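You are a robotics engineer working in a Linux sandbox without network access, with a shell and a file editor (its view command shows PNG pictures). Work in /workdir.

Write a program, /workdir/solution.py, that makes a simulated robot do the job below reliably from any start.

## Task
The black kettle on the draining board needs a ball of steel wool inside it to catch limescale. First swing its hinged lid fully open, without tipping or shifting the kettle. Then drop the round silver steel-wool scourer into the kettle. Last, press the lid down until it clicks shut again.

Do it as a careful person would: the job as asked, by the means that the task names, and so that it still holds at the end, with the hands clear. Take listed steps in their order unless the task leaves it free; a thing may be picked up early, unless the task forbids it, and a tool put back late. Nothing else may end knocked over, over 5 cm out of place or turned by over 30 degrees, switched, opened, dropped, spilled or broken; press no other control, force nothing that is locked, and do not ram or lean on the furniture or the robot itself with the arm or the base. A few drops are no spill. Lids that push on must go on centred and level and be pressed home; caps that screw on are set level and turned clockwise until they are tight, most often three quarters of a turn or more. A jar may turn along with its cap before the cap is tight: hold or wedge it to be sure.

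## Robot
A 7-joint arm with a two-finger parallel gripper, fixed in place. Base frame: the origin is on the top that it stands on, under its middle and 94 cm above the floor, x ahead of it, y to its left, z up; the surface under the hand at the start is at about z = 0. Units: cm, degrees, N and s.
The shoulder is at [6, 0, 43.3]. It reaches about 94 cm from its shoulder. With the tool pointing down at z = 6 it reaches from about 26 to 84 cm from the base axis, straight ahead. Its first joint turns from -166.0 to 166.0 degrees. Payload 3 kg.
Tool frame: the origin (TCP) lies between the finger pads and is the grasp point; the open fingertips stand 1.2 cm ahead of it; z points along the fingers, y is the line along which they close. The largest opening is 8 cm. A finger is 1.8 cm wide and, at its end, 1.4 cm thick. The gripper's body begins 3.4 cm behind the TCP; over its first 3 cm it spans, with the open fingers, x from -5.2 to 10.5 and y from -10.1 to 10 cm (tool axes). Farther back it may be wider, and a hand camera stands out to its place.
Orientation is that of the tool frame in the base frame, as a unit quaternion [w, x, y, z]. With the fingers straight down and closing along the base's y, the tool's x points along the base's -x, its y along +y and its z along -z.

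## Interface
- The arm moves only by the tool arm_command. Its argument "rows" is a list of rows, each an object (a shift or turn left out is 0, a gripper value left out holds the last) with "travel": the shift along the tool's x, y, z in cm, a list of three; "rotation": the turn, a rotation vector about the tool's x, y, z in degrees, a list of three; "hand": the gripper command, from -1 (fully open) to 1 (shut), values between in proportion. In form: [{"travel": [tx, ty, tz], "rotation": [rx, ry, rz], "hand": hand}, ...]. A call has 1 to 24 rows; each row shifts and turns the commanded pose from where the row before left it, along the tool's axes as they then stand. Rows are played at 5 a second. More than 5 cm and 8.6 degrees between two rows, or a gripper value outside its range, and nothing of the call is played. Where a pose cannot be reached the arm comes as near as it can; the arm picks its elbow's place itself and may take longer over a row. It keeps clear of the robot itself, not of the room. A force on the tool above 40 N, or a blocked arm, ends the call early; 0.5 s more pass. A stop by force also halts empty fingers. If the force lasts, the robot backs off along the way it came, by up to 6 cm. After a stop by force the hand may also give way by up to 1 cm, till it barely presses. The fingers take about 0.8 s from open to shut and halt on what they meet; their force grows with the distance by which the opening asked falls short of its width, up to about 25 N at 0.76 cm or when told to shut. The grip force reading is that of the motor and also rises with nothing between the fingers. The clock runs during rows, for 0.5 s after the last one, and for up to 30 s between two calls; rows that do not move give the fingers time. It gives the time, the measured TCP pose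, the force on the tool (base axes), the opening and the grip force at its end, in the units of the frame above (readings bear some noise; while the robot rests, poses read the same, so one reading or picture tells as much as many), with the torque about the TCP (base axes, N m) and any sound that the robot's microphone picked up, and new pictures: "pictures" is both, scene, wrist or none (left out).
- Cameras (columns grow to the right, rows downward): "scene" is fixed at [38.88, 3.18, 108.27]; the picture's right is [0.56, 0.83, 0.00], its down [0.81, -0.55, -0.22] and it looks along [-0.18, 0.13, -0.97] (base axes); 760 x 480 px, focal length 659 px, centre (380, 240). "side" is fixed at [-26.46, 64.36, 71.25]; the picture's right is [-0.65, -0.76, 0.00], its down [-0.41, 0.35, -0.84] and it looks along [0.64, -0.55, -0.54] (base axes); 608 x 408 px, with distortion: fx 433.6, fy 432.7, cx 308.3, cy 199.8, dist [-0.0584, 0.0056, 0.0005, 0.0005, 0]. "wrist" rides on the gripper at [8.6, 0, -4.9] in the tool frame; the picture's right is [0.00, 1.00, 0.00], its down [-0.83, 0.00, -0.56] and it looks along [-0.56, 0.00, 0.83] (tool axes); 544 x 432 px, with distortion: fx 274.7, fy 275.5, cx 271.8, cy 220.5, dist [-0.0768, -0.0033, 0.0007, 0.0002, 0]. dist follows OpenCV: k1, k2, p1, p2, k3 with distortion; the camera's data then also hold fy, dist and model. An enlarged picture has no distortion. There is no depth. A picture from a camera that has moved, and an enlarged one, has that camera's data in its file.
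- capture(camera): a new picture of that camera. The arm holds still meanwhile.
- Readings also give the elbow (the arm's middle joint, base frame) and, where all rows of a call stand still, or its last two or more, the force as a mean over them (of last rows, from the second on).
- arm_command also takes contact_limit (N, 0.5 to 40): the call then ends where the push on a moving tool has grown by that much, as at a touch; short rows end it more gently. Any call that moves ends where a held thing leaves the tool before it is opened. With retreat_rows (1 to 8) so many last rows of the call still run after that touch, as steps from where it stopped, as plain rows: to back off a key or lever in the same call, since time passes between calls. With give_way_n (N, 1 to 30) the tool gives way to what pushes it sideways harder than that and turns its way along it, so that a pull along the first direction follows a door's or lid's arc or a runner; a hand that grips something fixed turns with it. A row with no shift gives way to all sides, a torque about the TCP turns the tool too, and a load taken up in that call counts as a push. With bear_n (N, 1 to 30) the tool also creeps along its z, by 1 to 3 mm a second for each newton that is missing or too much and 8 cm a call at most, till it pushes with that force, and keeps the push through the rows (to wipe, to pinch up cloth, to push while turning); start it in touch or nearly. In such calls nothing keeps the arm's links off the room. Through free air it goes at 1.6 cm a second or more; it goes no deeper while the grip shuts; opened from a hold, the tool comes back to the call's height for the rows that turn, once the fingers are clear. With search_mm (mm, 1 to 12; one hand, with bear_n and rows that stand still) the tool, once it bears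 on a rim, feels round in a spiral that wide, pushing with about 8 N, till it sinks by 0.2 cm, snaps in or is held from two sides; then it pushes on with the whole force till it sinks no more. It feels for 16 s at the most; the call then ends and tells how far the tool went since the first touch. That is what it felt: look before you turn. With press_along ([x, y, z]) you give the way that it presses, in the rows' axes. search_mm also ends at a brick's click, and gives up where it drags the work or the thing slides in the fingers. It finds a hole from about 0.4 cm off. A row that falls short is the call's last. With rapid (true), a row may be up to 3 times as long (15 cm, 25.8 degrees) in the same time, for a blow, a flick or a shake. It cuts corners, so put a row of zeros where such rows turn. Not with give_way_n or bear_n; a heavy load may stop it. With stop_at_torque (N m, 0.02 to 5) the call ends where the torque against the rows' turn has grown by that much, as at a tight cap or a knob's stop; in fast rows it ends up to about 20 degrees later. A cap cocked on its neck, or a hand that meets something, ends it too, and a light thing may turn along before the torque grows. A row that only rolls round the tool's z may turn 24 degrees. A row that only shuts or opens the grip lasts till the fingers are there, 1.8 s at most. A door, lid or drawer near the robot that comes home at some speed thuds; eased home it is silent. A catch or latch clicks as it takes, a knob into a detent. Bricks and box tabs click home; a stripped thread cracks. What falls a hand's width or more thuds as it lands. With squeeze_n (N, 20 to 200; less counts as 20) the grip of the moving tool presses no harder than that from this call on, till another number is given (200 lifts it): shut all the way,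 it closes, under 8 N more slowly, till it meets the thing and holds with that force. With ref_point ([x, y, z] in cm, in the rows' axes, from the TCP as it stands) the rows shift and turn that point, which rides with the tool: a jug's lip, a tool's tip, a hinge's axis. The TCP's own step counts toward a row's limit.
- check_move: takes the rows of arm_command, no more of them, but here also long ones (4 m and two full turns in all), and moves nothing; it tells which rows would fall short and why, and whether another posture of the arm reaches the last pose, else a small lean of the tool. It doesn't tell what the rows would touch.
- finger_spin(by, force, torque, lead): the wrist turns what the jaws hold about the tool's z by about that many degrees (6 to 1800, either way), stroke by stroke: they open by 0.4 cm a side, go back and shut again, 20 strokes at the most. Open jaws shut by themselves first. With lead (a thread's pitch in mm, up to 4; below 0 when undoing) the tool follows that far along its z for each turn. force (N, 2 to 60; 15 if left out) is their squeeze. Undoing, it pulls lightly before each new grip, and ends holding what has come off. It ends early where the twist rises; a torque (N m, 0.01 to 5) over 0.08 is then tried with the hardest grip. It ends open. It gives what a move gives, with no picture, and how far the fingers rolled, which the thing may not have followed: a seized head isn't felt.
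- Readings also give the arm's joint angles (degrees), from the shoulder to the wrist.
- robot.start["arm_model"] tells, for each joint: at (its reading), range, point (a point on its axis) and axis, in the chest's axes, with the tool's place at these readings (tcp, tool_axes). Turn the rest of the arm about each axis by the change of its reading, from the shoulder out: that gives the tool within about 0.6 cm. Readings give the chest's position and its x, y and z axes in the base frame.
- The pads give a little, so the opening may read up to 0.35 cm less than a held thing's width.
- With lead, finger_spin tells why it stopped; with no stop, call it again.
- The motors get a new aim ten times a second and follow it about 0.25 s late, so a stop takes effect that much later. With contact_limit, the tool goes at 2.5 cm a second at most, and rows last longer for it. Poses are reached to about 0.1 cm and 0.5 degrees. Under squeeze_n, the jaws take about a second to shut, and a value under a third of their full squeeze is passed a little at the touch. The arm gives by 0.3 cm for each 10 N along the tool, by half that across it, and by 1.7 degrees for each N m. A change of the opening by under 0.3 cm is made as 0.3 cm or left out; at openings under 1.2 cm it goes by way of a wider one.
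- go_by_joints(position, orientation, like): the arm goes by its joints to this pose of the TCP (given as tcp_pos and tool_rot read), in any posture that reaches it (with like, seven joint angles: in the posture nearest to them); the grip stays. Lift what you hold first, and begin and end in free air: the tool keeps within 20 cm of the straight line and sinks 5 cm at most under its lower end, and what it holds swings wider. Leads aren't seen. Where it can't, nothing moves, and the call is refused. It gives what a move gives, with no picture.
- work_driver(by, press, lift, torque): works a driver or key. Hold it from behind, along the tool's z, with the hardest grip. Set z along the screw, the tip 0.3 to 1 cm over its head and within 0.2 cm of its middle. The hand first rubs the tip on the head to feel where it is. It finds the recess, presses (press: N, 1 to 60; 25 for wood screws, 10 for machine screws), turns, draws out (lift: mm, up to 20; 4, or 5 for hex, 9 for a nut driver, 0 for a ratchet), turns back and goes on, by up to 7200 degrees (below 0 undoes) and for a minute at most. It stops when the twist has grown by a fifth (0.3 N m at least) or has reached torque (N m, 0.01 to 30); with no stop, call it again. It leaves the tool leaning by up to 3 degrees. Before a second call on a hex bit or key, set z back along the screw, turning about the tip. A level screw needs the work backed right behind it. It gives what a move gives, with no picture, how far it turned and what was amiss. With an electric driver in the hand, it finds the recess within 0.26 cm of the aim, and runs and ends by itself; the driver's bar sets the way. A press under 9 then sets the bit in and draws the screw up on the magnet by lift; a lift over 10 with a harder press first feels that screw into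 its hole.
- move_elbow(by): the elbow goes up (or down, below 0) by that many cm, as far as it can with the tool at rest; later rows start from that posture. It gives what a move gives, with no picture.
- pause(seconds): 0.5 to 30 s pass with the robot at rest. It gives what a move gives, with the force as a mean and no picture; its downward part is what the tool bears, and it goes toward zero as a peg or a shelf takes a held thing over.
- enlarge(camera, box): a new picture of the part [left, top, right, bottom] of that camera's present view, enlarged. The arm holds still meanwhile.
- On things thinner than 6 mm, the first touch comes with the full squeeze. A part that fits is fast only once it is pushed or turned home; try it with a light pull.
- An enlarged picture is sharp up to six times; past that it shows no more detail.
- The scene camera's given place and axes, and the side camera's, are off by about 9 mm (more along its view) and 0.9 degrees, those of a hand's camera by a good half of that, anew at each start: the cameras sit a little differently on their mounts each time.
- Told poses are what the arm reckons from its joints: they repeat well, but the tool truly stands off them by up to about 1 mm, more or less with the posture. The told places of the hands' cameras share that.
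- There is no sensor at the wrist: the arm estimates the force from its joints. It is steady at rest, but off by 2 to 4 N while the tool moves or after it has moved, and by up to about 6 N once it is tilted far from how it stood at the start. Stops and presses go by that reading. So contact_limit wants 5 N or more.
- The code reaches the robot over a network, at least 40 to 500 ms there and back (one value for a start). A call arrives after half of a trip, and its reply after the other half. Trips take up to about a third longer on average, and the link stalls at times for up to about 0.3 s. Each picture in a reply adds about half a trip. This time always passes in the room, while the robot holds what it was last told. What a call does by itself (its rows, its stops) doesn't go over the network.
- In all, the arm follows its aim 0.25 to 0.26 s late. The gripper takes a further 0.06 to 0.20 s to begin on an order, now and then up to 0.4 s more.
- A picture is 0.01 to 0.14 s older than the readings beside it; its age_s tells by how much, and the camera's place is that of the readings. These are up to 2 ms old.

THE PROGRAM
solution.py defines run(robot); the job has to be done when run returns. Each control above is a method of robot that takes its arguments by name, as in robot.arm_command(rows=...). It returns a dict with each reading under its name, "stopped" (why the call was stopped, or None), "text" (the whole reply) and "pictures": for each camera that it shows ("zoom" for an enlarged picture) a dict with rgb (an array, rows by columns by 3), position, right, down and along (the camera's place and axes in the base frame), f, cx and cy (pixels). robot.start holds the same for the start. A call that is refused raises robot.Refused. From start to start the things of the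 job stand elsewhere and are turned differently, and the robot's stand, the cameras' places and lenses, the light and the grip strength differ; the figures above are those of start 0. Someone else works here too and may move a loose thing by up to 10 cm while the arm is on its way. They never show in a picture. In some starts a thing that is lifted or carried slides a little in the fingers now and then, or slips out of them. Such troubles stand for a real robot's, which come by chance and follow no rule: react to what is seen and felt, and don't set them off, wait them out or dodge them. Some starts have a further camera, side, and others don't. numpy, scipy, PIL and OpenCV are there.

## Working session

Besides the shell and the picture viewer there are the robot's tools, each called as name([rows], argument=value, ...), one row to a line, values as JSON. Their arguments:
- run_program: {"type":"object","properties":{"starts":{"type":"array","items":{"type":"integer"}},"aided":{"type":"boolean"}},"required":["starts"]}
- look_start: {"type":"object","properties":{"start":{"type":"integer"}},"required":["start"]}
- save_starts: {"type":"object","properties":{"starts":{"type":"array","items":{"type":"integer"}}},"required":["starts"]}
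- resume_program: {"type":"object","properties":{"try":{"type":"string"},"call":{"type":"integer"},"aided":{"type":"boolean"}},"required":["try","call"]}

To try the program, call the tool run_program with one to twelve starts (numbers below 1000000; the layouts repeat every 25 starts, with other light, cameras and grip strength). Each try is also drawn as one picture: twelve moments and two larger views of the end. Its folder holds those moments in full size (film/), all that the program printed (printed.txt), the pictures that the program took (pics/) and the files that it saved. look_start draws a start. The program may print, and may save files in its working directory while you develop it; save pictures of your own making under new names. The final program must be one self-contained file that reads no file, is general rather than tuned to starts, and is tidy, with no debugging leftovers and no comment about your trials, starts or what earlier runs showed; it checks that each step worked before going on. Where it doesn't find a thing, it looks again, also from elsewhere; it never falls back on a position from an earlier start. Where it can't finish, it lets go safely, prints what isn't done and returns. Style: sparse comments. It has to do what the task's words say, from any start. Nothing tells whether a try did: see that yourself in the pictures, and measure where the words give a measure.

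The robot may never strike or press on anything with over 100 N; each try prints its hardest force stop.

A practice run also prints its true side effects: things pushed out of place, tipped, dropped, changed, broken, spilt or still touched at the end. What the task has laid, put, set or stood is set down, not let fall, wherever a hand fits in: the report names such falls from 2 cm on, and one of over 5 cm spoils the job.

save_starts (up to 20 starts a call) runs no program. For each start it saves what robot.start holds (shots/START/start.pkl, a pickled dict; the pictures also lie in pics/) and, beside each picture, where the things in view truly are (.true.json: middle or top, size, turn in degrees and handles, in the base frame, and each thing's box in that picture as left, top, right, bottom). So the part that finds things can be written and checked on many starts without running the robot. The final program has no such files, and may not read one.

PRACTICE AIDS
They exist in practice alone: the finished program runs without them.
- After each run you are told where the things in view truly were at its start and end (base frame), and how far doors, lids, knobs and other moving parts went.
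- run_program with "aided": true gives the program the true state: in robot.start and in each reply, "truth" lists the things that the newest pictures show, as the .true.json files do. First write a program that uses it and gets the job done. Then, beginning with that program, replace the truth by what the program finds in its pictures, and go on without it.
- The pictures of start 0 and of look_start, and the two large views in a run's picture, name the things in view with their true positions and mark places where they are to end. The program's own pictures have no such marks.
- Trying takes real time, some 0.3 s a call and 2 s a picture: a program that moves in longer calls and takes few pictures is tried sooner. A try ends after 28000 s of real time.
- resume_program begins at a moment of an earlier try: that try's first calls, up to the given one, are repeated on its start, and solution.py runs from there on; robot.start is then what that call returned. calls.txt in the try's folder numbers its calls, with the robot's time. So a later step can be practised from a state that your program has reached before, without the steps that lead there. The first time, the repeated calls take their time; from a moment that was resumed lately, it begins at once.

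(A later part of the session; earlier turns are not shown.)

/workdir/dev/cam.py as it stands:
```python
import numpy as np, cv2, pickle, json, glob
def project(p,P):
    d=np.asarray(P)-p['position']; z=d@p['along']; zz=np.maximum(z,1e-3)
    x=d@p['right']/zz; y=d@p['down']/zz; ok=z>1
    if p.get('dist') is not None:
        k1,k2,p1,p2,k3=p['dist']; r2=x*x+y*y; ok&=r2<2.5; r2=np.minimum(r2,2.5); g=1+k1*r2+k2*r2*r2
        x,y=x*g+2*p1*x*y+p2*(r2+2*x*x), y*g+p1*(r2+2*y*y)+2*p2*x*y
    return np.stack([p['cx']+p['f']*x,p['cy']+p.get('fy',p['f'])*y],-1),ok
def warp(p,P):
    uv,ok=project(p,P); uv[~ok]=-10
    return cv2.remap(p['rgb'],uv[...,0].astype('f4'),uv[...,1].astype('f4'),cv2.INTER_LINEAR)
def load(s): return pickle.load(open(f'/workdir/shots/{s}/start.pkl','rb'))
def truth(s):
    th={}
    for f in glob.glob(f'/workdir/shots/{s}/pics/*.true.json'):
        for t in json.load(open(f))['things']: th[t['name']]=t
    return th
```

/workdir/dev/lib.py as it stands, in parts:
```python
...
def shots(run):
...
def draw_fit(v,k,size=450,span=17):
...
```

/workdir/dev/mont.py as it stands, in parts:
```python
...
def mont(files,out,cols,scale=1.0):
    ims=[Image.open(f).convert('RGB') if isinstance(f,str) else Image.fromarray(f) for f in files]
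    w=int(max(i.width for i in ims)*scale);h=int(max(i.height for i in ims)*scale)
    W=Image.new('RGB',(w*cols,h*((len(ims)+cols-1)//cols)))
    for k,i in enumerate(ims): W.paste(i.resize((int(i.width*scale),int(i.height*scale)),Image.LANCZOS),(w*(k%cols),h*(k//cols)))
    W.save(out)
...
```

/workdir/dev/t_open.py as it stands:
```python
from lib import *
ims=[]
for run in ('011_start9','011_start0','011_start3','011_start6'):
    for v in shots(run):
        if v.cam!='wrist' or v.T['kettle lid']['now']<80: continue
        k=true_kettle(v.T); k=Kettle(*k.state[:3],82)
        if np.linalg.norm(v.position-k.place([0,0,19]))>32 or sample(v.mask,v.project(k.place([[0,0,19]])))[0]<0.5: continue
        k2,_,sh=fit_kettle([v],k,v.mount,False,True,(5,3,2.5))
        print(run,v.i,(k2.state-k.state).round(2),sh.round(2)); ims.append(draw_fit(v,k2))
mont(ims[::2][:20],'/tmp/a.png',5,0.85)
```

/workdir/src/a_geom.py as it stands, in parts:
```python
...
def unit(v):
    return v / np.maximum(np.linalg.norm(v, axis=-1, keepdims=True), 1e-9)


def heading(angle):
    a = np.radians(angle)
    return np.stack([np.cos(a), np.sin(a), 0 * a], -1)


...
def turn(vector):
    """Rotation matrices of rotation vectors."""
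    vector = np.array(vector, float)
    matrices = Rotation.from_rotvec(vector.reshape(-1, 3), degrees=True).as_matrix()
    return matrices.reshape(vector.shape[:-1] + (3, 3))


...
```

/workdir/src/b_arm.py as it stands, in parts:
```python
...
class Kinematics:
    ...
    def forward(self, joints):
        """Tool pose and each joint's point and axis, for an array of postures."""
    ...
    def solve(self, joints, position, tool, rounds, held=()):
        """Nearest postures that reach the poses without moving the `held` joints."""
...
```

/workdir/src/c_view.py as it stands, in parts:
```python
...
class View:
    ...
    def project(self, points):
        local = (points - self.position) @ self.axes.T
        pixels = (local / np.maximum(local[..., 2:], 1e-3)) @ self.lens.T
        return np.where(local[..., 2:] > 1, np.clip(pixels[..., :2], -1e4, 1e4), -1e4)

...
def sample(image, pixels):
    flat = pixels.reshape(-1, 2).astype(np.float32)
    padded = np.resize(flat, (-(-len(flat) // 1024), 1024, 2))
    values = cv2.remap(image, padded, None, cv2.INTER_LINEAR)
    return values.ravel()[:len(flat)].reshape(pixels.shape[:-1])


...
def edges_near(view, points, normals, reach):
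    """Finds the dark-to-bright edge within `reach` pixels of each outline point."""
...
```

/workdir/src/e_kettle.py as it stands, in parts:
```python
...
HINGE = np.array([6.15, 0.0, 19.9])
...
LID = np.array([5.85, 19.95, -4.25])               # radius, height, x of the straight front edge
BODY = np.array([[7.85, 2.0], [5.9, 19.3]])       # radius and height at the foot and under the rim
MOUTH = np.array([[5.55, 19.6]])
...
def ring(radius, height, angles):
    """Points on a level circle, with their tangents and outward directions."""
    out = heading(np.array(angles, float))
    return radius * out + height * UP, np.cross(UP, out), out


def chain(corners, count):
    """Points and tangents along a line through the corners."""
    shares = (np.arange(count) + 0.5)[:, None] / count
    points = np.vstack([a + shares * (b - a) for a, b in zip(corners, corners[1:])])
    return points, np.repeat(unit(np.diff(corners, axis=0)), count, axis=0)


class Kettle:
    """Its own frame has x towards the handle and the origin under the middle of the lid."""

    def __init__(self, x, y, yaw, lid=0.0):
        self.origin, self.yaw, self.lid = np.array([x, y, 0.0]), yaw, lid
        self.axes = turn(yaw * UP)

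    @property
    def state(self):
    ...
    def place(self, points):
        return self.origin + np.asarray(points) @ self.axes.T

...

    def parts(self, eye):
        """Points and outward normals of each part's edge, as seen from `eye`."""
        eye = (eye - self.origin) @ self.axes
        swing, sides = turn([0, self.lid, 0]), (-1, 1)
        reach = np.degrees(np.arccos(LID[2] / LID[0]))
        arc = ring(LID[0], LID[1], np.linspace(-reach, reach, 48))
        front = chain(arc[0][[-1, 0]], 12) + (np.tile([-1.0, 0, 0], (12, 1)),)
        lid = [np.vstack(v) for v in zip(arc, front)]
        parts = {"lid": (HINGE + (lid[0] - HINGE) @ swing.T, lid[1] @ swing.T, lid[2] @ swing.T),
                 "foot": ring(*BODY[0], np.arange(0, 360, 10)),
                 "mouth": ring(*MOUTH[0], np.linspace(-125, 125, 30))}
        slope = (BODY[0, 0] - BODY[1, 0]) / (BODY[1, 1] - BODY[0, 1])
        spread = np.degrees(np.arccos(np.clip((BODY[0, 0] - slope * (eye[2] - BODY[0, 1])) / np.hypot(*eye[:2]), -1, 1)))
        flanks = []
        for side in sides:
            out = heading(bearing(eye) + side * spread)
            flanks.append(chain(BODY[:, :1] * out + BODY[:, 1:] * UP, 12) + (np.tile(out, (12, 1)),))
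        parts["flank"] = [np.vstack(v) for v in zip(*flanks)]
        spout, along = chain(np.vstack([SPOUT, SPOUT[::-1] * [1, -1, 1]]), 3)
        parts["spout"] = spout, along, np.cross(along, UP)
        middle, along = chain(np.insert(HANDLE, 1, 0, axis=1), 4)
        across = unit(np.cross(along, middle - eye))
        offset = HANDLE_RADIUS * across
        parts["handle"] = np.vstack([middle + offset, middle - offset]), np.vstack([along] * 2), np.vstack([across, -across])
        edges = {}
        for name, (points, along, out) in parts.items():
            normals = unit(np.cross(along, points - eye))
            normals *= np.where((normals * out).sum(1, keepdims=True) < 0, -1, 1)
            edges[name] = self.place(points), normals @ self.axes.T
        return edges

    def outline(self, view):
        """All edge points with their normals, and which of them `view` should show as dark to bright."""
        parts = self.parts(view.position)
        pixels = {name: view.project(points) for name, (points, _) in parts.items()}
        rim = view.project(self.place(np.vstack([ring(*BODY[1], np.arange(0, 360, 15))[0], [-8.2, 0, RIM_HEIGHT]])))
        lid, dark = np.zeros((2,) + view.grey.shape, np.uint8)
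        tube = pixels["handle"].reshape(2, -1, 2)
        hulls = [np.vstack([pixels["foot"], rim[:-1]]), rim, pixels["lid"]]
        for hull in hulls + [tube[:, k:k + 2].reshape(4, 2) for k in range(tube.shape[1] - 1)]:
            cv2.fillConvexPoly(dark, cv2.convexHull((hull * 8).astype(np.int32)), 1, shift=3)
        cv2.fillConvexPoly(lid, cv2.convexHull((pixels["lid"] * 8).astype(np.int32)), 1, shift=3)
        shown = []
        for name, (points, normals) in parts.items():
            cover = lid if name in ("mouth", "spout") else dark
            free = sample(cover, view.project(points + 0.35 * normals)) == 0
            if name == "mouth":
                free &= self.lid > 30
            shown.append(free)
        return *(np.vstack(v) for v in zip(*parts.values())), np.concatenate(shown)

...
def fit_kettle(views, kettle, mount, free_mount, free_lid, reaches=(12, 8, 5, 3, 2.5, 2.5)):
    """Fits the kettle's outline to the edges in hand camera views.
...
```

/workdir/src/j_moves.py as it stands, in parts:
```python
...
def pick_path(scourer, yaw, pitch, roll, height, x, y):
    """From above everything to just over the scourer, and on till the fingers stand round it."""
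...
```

View /tmp/a.png

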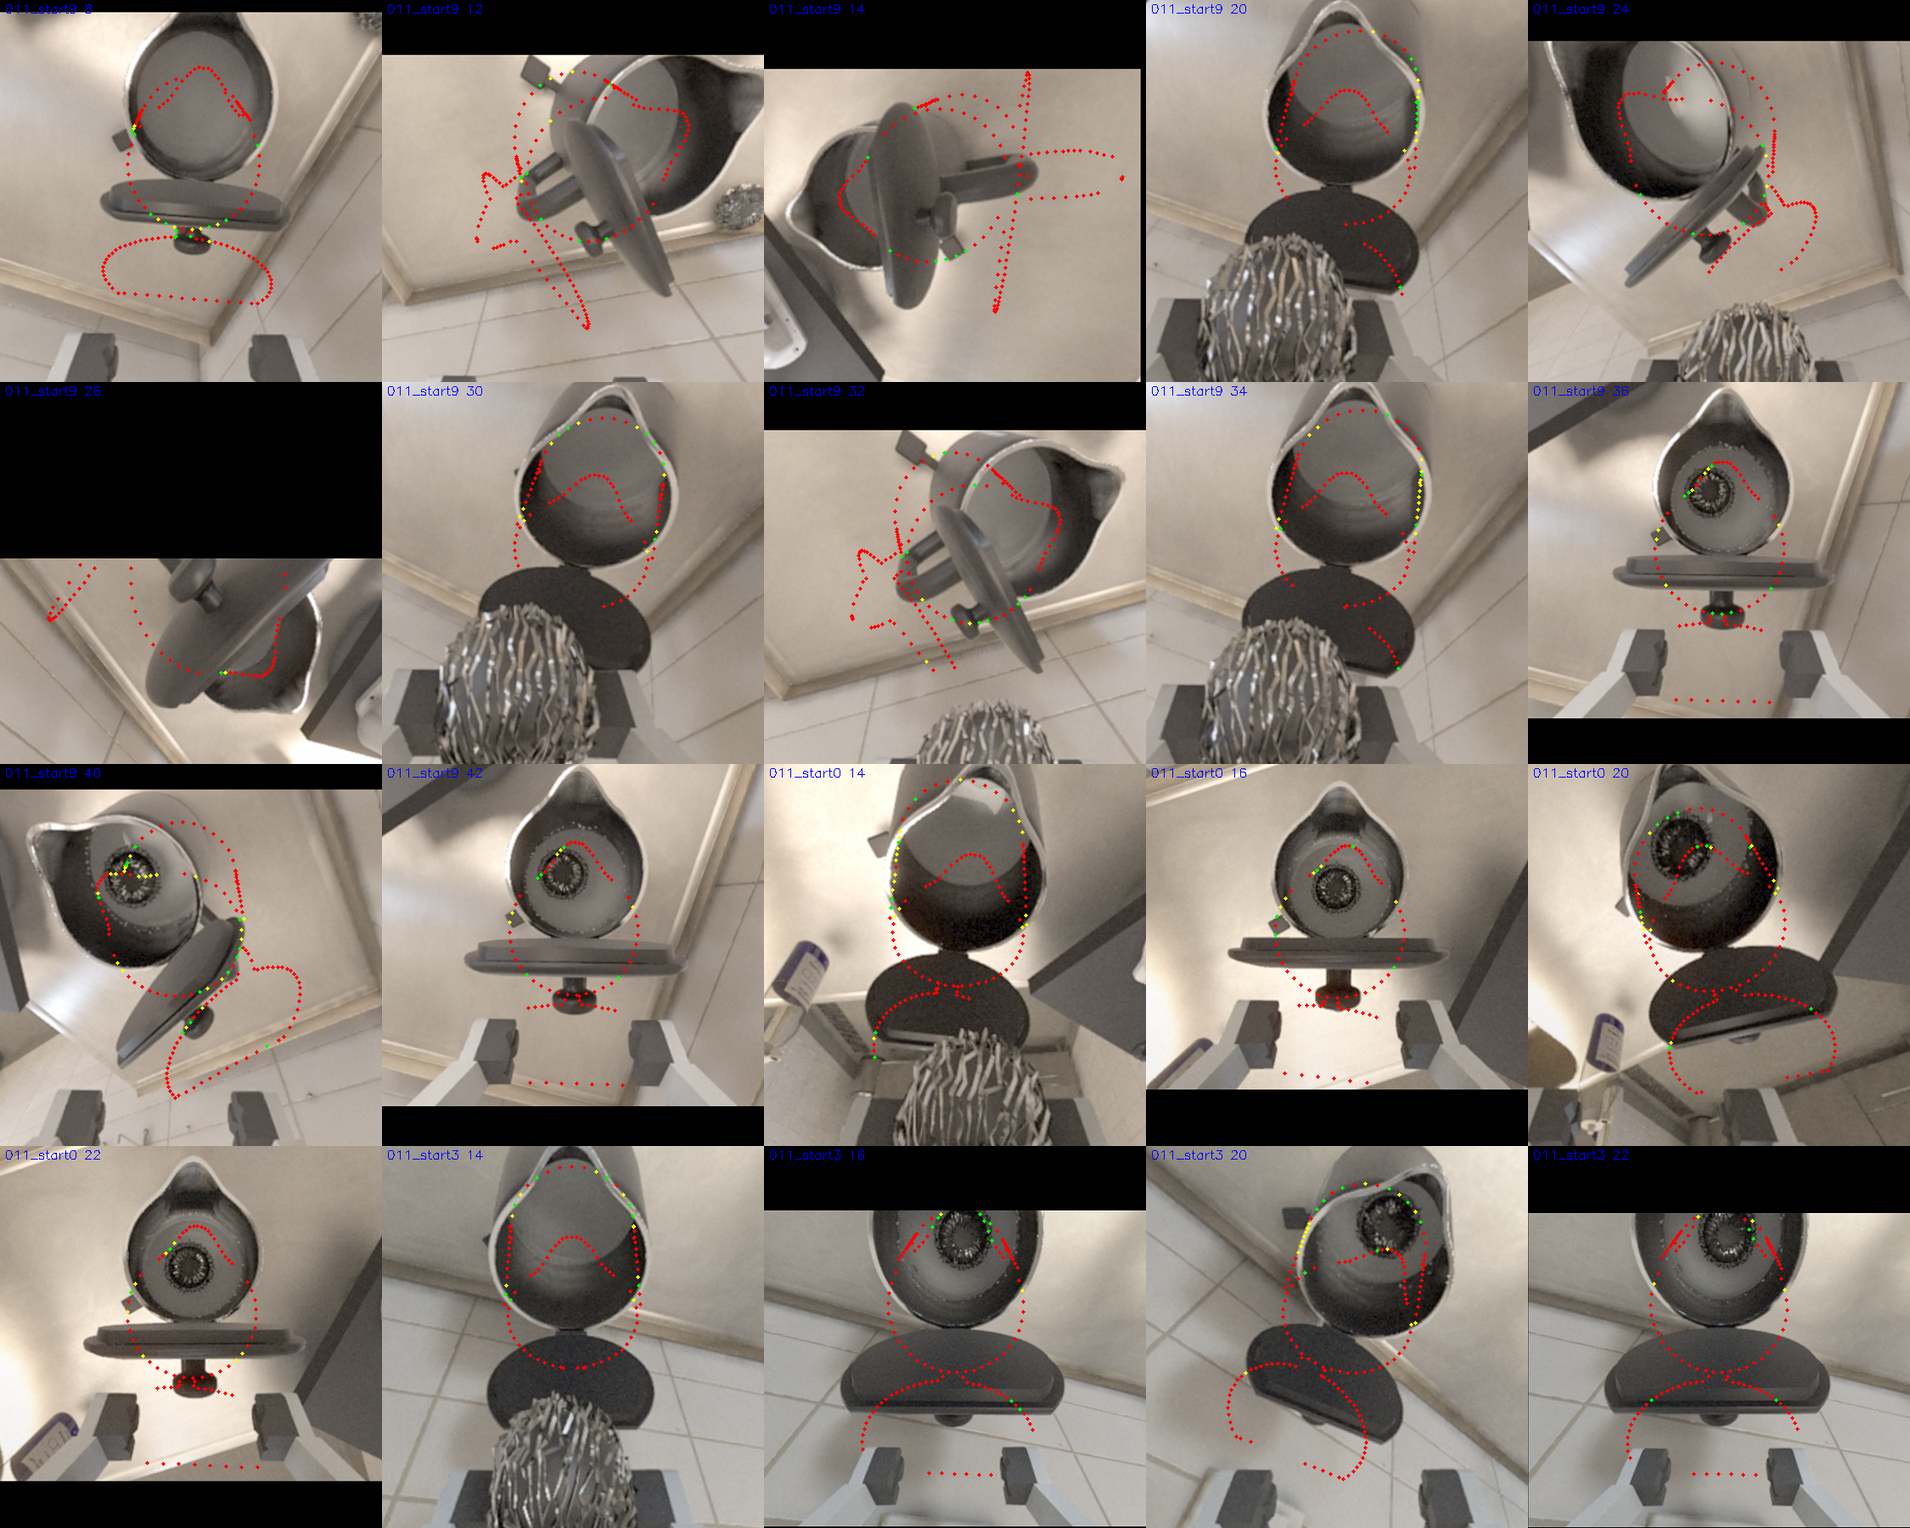

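```bash
cd /workdir/dev; cat >> lib.py <<'E'
def true_kettle(T):
    yaw=float(T['kettle']['yaw']); p=np.array(T['kettle lid']['pivot'])-6.15*heading(yaw)
    return Kettle(p[0],p[1],yaw,max(0.0,float(T['kettle lid'].get('now',0))))
E
python3 t_open.py | awk '{printf "%s; ", $0}'
```

```text
011_start9 8 [ 0.02 -0.06 -0.05  0.71] [0.5]; 011_start9 11 [ 0.04 -0.05 -0.16  0.84] [0.49]; 011_start9 12 [ 0.03 -0.03  0.03  0.37] [0.69]; 011_start9 13 [0.09 0.02 0.04 1.2 ] [0.5]; 011_start9 14 [ 0.04 -0.02  0.15  0.01] [0.78]; 011_start9 15 [ 0.11  0.14 -0.45  0.91] [0.63]; 011_start9 20 [ 0.04  0.09  0.08 -0.89] [0.72]; 011_start9 23 [ 0.05  0.03  0.03 -1.06] [0.74]; 011_start9 24 [ 0.17  0.04 -0.19  1.57] [0.48]; 011_start9 25 [ 0.02 -0.03 -0.15  0.32] [0.63]; 011_start9 26 [0.1  0.   0.1  0.07] [0.64]; 011_start9 27 [-0.01  0.07  0.07 -1.62] [0.75]; 011_start9 30 [-0.    0.07  0.15 -1.52] [0.72]; 011_start9 31 [ 0.08  0.03 -0.11  1.33] [0.53]; 011_start9 32 [0.01 0.04 0.21 0.98] [0.66]; 011_start9 33 [ 0.08  0.03 -0.02  0.25] [0.62]; 011_start9 34 [ 0.02  0.1  -0.04 -1.76] [0.73]; 011_start9 35 [ 0.06 -0.01 -0.35  0.78] [0.49]; 011_start9 36 [ 0.07  0.   -0.41  0.93] [0.41]; 011_start9 39 [ 0.08  0.01 -0.22  1.02] [0.43]; 011_start9 40 [ 0.1   0.03 -0.57  0.87] [0.53]; 011_start9 41 [0.05 0.07 0.07 0.63] [0.62]; 011_start9 42 [ 0.07 -0.01 -0.55  0.22] [0.5]; 011_start0 8 [-0.05  0.02 -0.52  0.47] [0.55]; 011_start0 14 [-0.01 -0.06 -0.37 -1.3 ] [0.74]; 011_start0 15 [-0.08 -0.   -0.46  0.51] [0.53]; 011_start0 16 [ 0.02 -0.   -0.22 -0.15] [0.43]; 011_start0 19 [ 0.01  0.01 -0.28 -0.22] [0.38]; 011_start0 20 [-0.01 -0.06 -0.28 -1.16] [0.69]; 011_start0 21 [-0.03  0.   -0.38  0.82] [0.65]; 011_start0 22 [ 0.03 -0.02 -0.37 -0.04] [0.46]; 011_start3 8 [-0.02  0.   -0.12  0.78] [0.55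]; 011_start3 14 [-0.08 -0.01 -0.18 -1.74] [0.76]; 011_start3 15 [-0.04  0.   -0.14  0.76] [0.53]; 011_start3 16 [ 0.01 -0.   -0.33  0.09] [0.41]; 011_start3 19 [ 0.16 -0.03 -0.24 -0.56] [0.43]; 011_start3 20 [-0.05  0.04 -0.06  0.2 ] [0.68]; 011_start3 21 [-0.02  0.04 -0.3   0.25] [0.58]; 011_start3 22 [ 0.01  0.   -0.43  0.04] [0.4]; 011_start3 25 [ 0.14 -0.04 -0.26 -0.57] [0.45]; 011_start3 26 [-0.02  0.01 -0.32  0.01] [0.62]; 011_start3 27 [-0.08  0.03  0.04  0.2 ] [0.67]; 011_start3 28 [ 0.01 -0.03 -0.21  0.13] [0.41]; 011_start3 31 [ 0.09 -0.03  0.   -0.22] [0.44]; 011_start3 32 [-0.06  0.01 -0.44  0.16] [0.63]; 011_start3 33 [-0.04 -0.    0.16  0.81] [0.61]; 011_start3 34 [ 0.04 -0.01 -0.35 -0.03] [0.39]; 011_start6 8 [-0.06 -0.06  0.02  0.74] [0.51]; 011_start6 22 [-0.07  0.03  0.07 -1.96] [0.62]; 011_start6 23 [-0.03 -0.07 -0.02  0.55] [0.52]; 011_start6 24 [-0.03 -0.04  0.58  0.82] [0.47]; 
```

View /tmp/a.png

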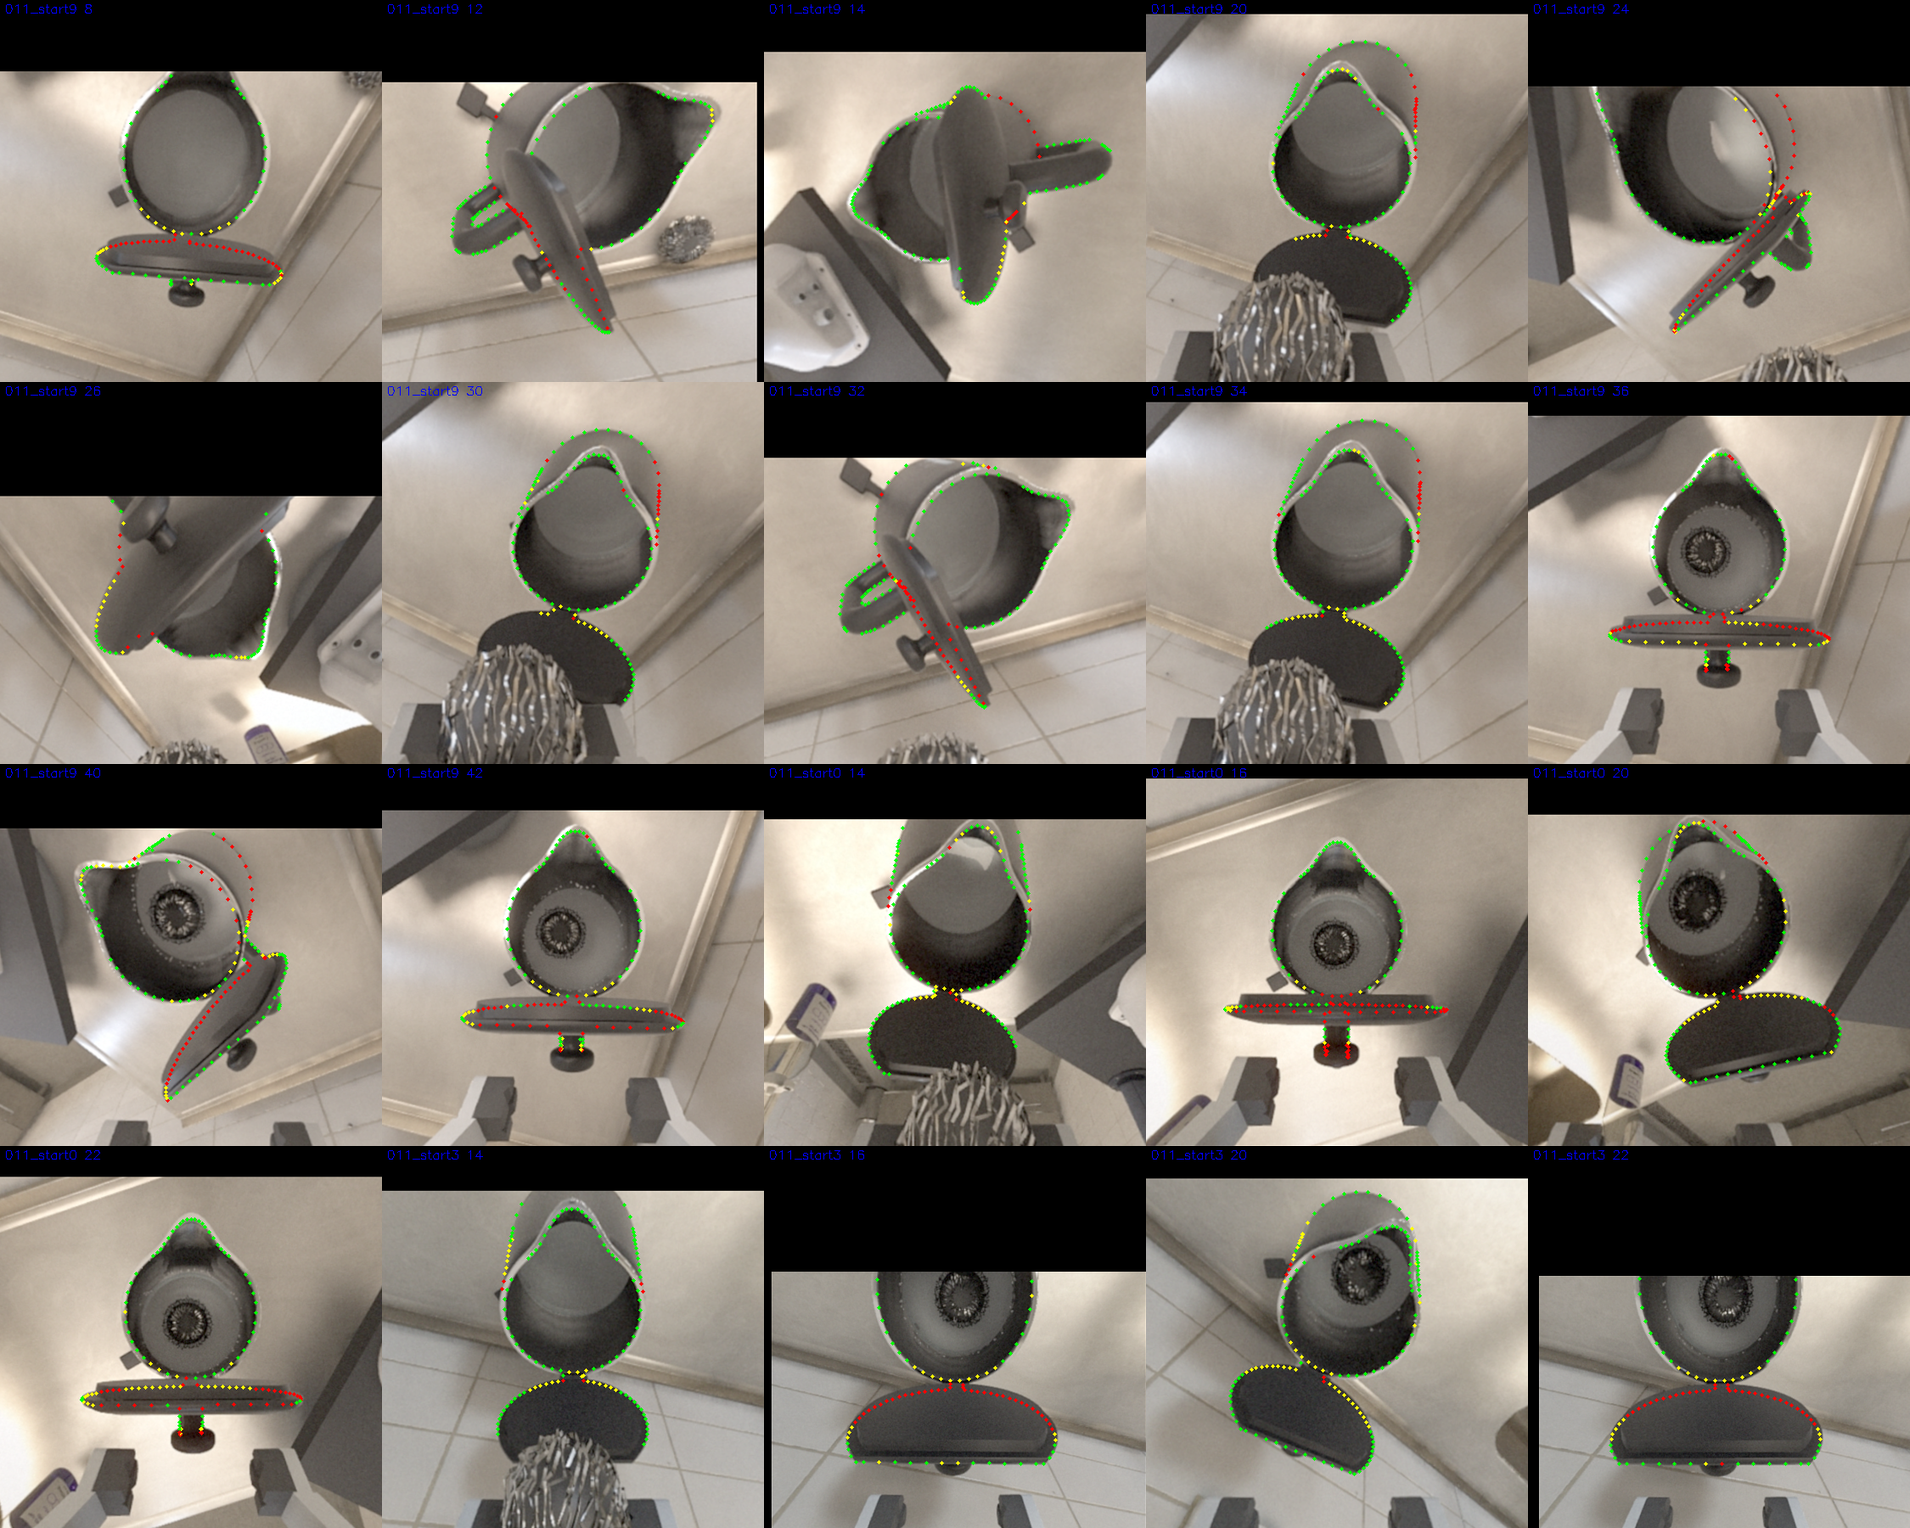

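```bash
cd /workdir/dev; python3 - <<'E'
f='/workdir/src/e_kettle.py'; s=open(f).read()
s=s.replace("""BODY = np.array""","""LID_LAYERS = np.array([[5.3, 19.2, -3.9], [5.85, 19.7, -4.25], [5.75, 20.1, -4.25], [4.3, 20.55, -4.25]])
BODY = np.array""",1)
old=s[s.index("    def parts(self, eye):"):s.index("        slope = (BODY")]
new='''    def lid_edge(self, eye):
        """Points, tangents and outward directions of the lid's edge. Once it is raised, its thickness shows."""
        swing, layers = turn([0, self.lid, 0]), []
        for radius, height, front in LID_LAYERS if self.lid > 30 else [LID]:
            reach = np.degrees(np.arccos(LID[2] / LID[0]))
            arc = ring(radius, height, np.linspace(-reach, reach, 48))
            ends = arc[0][[-1, 0]] * [0, 1, 1] + [front, 0, 0]
            layers.append([np.vstack(v) for v in zip(arc, chain(ends, 12) + (np.tile([-1.0, 0, 0], (12, 1)),))])
        points, along, out = (np.array(v) for v in zip(*layers))
        points, along, out = HINGE + (points - HINGE) @ swing.T, along[0] @ swing.T, out[0] @ swing.T
        outermost = (points * edge_normals(points.mean(0) - eye, along, out)).sum(-1).argmax(0)
        return points[outermost, np.arange(len(along))], along, out

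    def parts(self, eye):
        """Points and outward normals of each part's edge, as seen from `eye`."""
        eye, sides = (eye - self.origin) @ self.axes, (-1, 1)
        parts = {"lid": self.lid_edge(eye),
                 "foot": ring(*BODY[0], np.arange(0, 360, 10)),
                 "mouth": ring(*MOUTH[0], np.outer(sides, np.linspace(30, 125, 16)).ravel())}
'''
s=s.replace(old,new)
old=s[s.index("        edges = {}\n"):s.index("    def outline(self")]
new='''        return {name: (self.place(points), edge_normals(points - eye, along, out) @ self.axes.T)
                for name, (points, along, out) in parts.items()}

'''
s=s.replace(old,new)
s=s.replace('''class Kettle:''','''def edge_normals(sight, along, out):
    """Directions square to an edge and to the line of sight, on the side of `out`."""
    normals = unit(np.cross(along, sight))
    return normals * np.where((normals * out).sum(1, keepdims=True) < 0, -1, 1)


class Kettle:''')
open(f,'w').write(s)
E
cat > t_lidcal.py <<'E'
from lib import *
import lib
data=[]
for run in ('011_start9','011_start0','011_start3','011_start6'):
    for v in shots(run):
        if v.cam!='wrist' or v.T['kettle lid']['now']<81.9: continue
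        k=true_kettle(v.T)
        if np.linalg.norm(v.position-k.place([0,0,19]))>32 or sample(v.mask,v.project(k.place([[0,0,19]])))[0]<0.5: continue
        k2,_,sh=fit_kettle([v],k,v.mount,False,False,(5,3,2.5)); data.append((v,k2))
print(len(data))
for it,reach in enumerate((8,6,4,3,3,2.5)):
    F=[]
    for v,k in data:
        p,n,sh=k.outline(v); e,o,g,s=edges_near(v,p,n,reach); use=(g&sh)[:60]; F.append((v,k,e[:60],o[:60],use,(s&sh)[:60].sum()))
    def miss(L):
        lib.LID_LAYERS[:]=L.reshape(-1,3)
        return np.concatenate([((v.project(k.points(v)[:60])-e)*o).sum(1)[u] for v,k,e,o,u,_ in F])
    L0=lib.LID_LAYERS.ravel().copy(); m=miss(L0); J=np.stack([(miss(L0+0.01*np.eye(12)[j])-m)/0.01 for j in range(12)],1)
    st=np.zeros(12)
    for _ in range(6):
        w=1/(1+((m+J@st)/(0.3*reach))**2)**2; st=-np.linalg.solve(J.T*w@J+np.eye(12)*300,J.T@(w*m))
    m=miss(L0+st); print(lib.LID_LAYERS.round(2).tolist(),(abs(m)<1.2).sum()/sum(f[-1] for f in F))
ims=[];S=[]
for v,k in data:
    k2,_,sh=fit_kettle([v],k,v.mount,False,True,(5,3,2.5)); S.append(np.r_[k2.state-true_kettle(v.T).state,sh]); ims.append(draw_fit(v,k2))
S=np.array(S); print(S.mean(0).round(2),S.std(0).round(2),np.sort(S[:,4]).round(2))
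mont(ims[::3][:15],'/tmp/a.png',5,0.8)
E
python3 t_lidcal.py
```

```text
30
[[5.24, 19.19, -3.77], [5.83, 19.72, -4.25], [5.75, 20.1, -4.25], [4.37, 20.48, -3.74]] 0.6927659574468085
[[5.23, 19.19, -3.74], [5.83, 19.76, -4.25], [5.75, 20.11, -4.2], [4.37, 20.48, -3.31]] 0.7912824811399832
[[5.22, 19.19, -3.72], [5.84, 19.77, -4.25], [5.75, 20.11, -4.18], [4.35, 20.49, -3.16]] 0.8244147157190636
[[5.21, 19.19, -3.7], [5.84, 19.78, -4.25], [5.75, 20.1, -4.18], [4.43, 20.49, -3.12]] 0.8316666666666667
[[5.21, 19.19, -3.7], [5.85, 19.78, -4.25], [5.76, 20.1, -4.18], [4.43, 20.49, -3.09]] 0.825
[[5.22, 19.19, -3.7], [5.85, 19.78, -4.25], [5.76, 20.1, -4.17], [4.42, 20.5, -3.04]] 0.8391666666666666
[ 0.01  0.01 -0.08  0.19  0.8 ] [0.05 0.04 0.26 0.3  0.06] [0.69 0.73 0.73 0.73 0.73 0.74 0.74 0.74 0.75 0.76 0.77 0.77 0.79 0.79
 0.79 0.81 0.82 0.82 0.83 0.83 0.84 0.85 0.85 0.86 0.86 0.87 0.9  0.9
 0.92 0.92]
```

View /tmp/a.png

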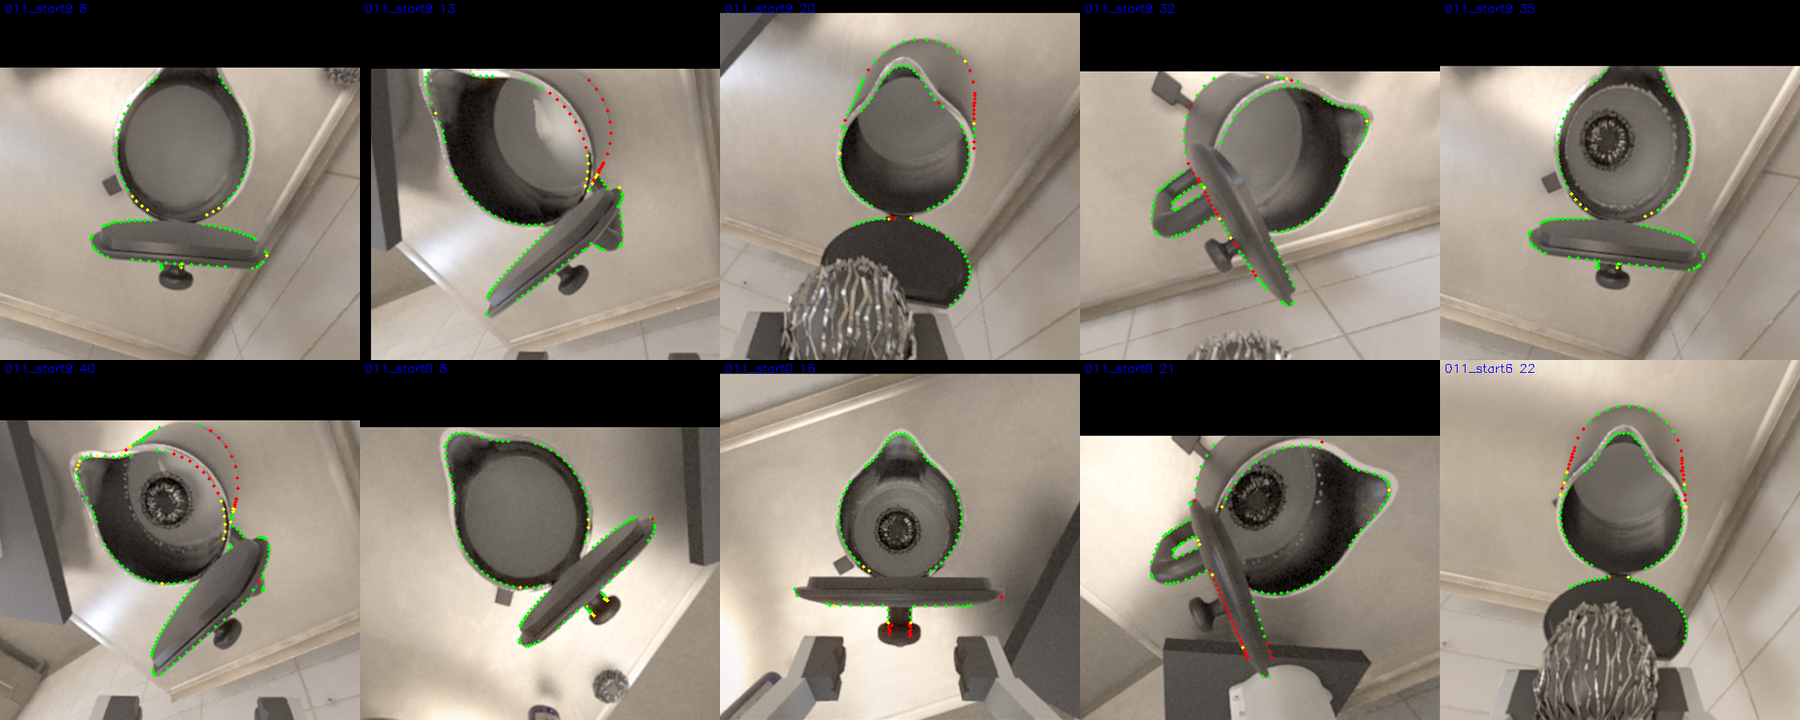

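```bash
cd /workdir/dev; python3 - <<'E'
f='/workdir/src/e_kettle.py'; s=open(f).read()
s=s.replace("[[5.3, 19.2, -3.9], [5.85, 19.7, -4.25], [5.75, 20.1, -4.25], [4.3, 20.55, -4.25]]","[[5.2, 19.2, -3.7], [5.85, 19.8, -4.25], [5.75, 20.1, -4.2], [4.4, 20.5, -3.05]]")
open(f,'w').write(s)
E
cat > t_ik.py <<'E'
from lib import *
d=pickle.load(open('/workdir/runs/011_start9/shots.pkl','rb')); K=Kinematics(d['start'])
print(K.low,K.high)
path=pick_path(np.array([28.07,-29.26,1.8]),*np.array([-46.6,-12.5,-9.3,31.4,-5.5,-2.5]))
q0=np.array([[-29.,-37,-48,168,-24,33,-8]])
q=q0
for p,a in path:
    q=K.solve(q,p[None],a[None],3); print(p.round(1),q.round(), K.forward(q)[2][0,3].round())
print('fine'); q=q0
for (p0,a),(p,a) in zip(path,path[1:]):
    for x in np.linspace(p0,p,20): q=K.solve(q,x[None],a[None],1)
    print(p.round(1),q.round(), K.forward(q)[2][0,3].round())
E
python3 t_ik.py
```

```text
[-164.  -99. -164.    6. -164.  -33. -209.] [164.  99. 164. 174. 164. 179. 119.]
[ 21.1 -31.5  31.4] [[-29. -37. -48. 168. -24.  33.  -8.]] [-10.   2.  72.]
[ 22.5 -30.9  25.5] [[-18. -24. -58. 170. -20.  17. -11.]] [-4. -4. 74.]
[ 23.9 -30.3  19.6] [[ 25. -14. -94. 170.  -1.   1. -23.]] [  2. -11.  74.]
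[ 25.2 -29.6  13.7] [[  72.  -23. -134.  166.   15.  -12.  -36.]] [  6. -18.  70.]
[ 26.6 -29.    7.8] [[  86.  -37. -147.  160.   15.  -22.  -38.]] [  9. -25.  64.]
[ 28.1 -29.3   2.5] [[  92.  -49. -152.  153.   16.  -27.  -40.]] [ 11. -29.  58.]
fine
[ 22.5 -30.9  25.5] [[-18. -24. -58. 170. -20.  17. -11.]] [-4. -4. 74.]
[ 23.9 -30.3  19.6] [[ 25. -14. -95. 170.  -4.   2. -21.]] [  2. -11.  74.]
[ 25.2 -29.6  13.7] [[  74.  -22. -139.  166.    5.  -12.  -28.]] [  6. -19.  70.]
[ 26.6 -29.    7.8] [[  88.  -36. -151.  161.    9.  -22.  -32.]] [  9. -25.  64.]
[ 28.1 -29.3   2.5] [[  94.  -48. -155.  153.   10.  -27.  -34.]] [ 11. -28.  59.]
```

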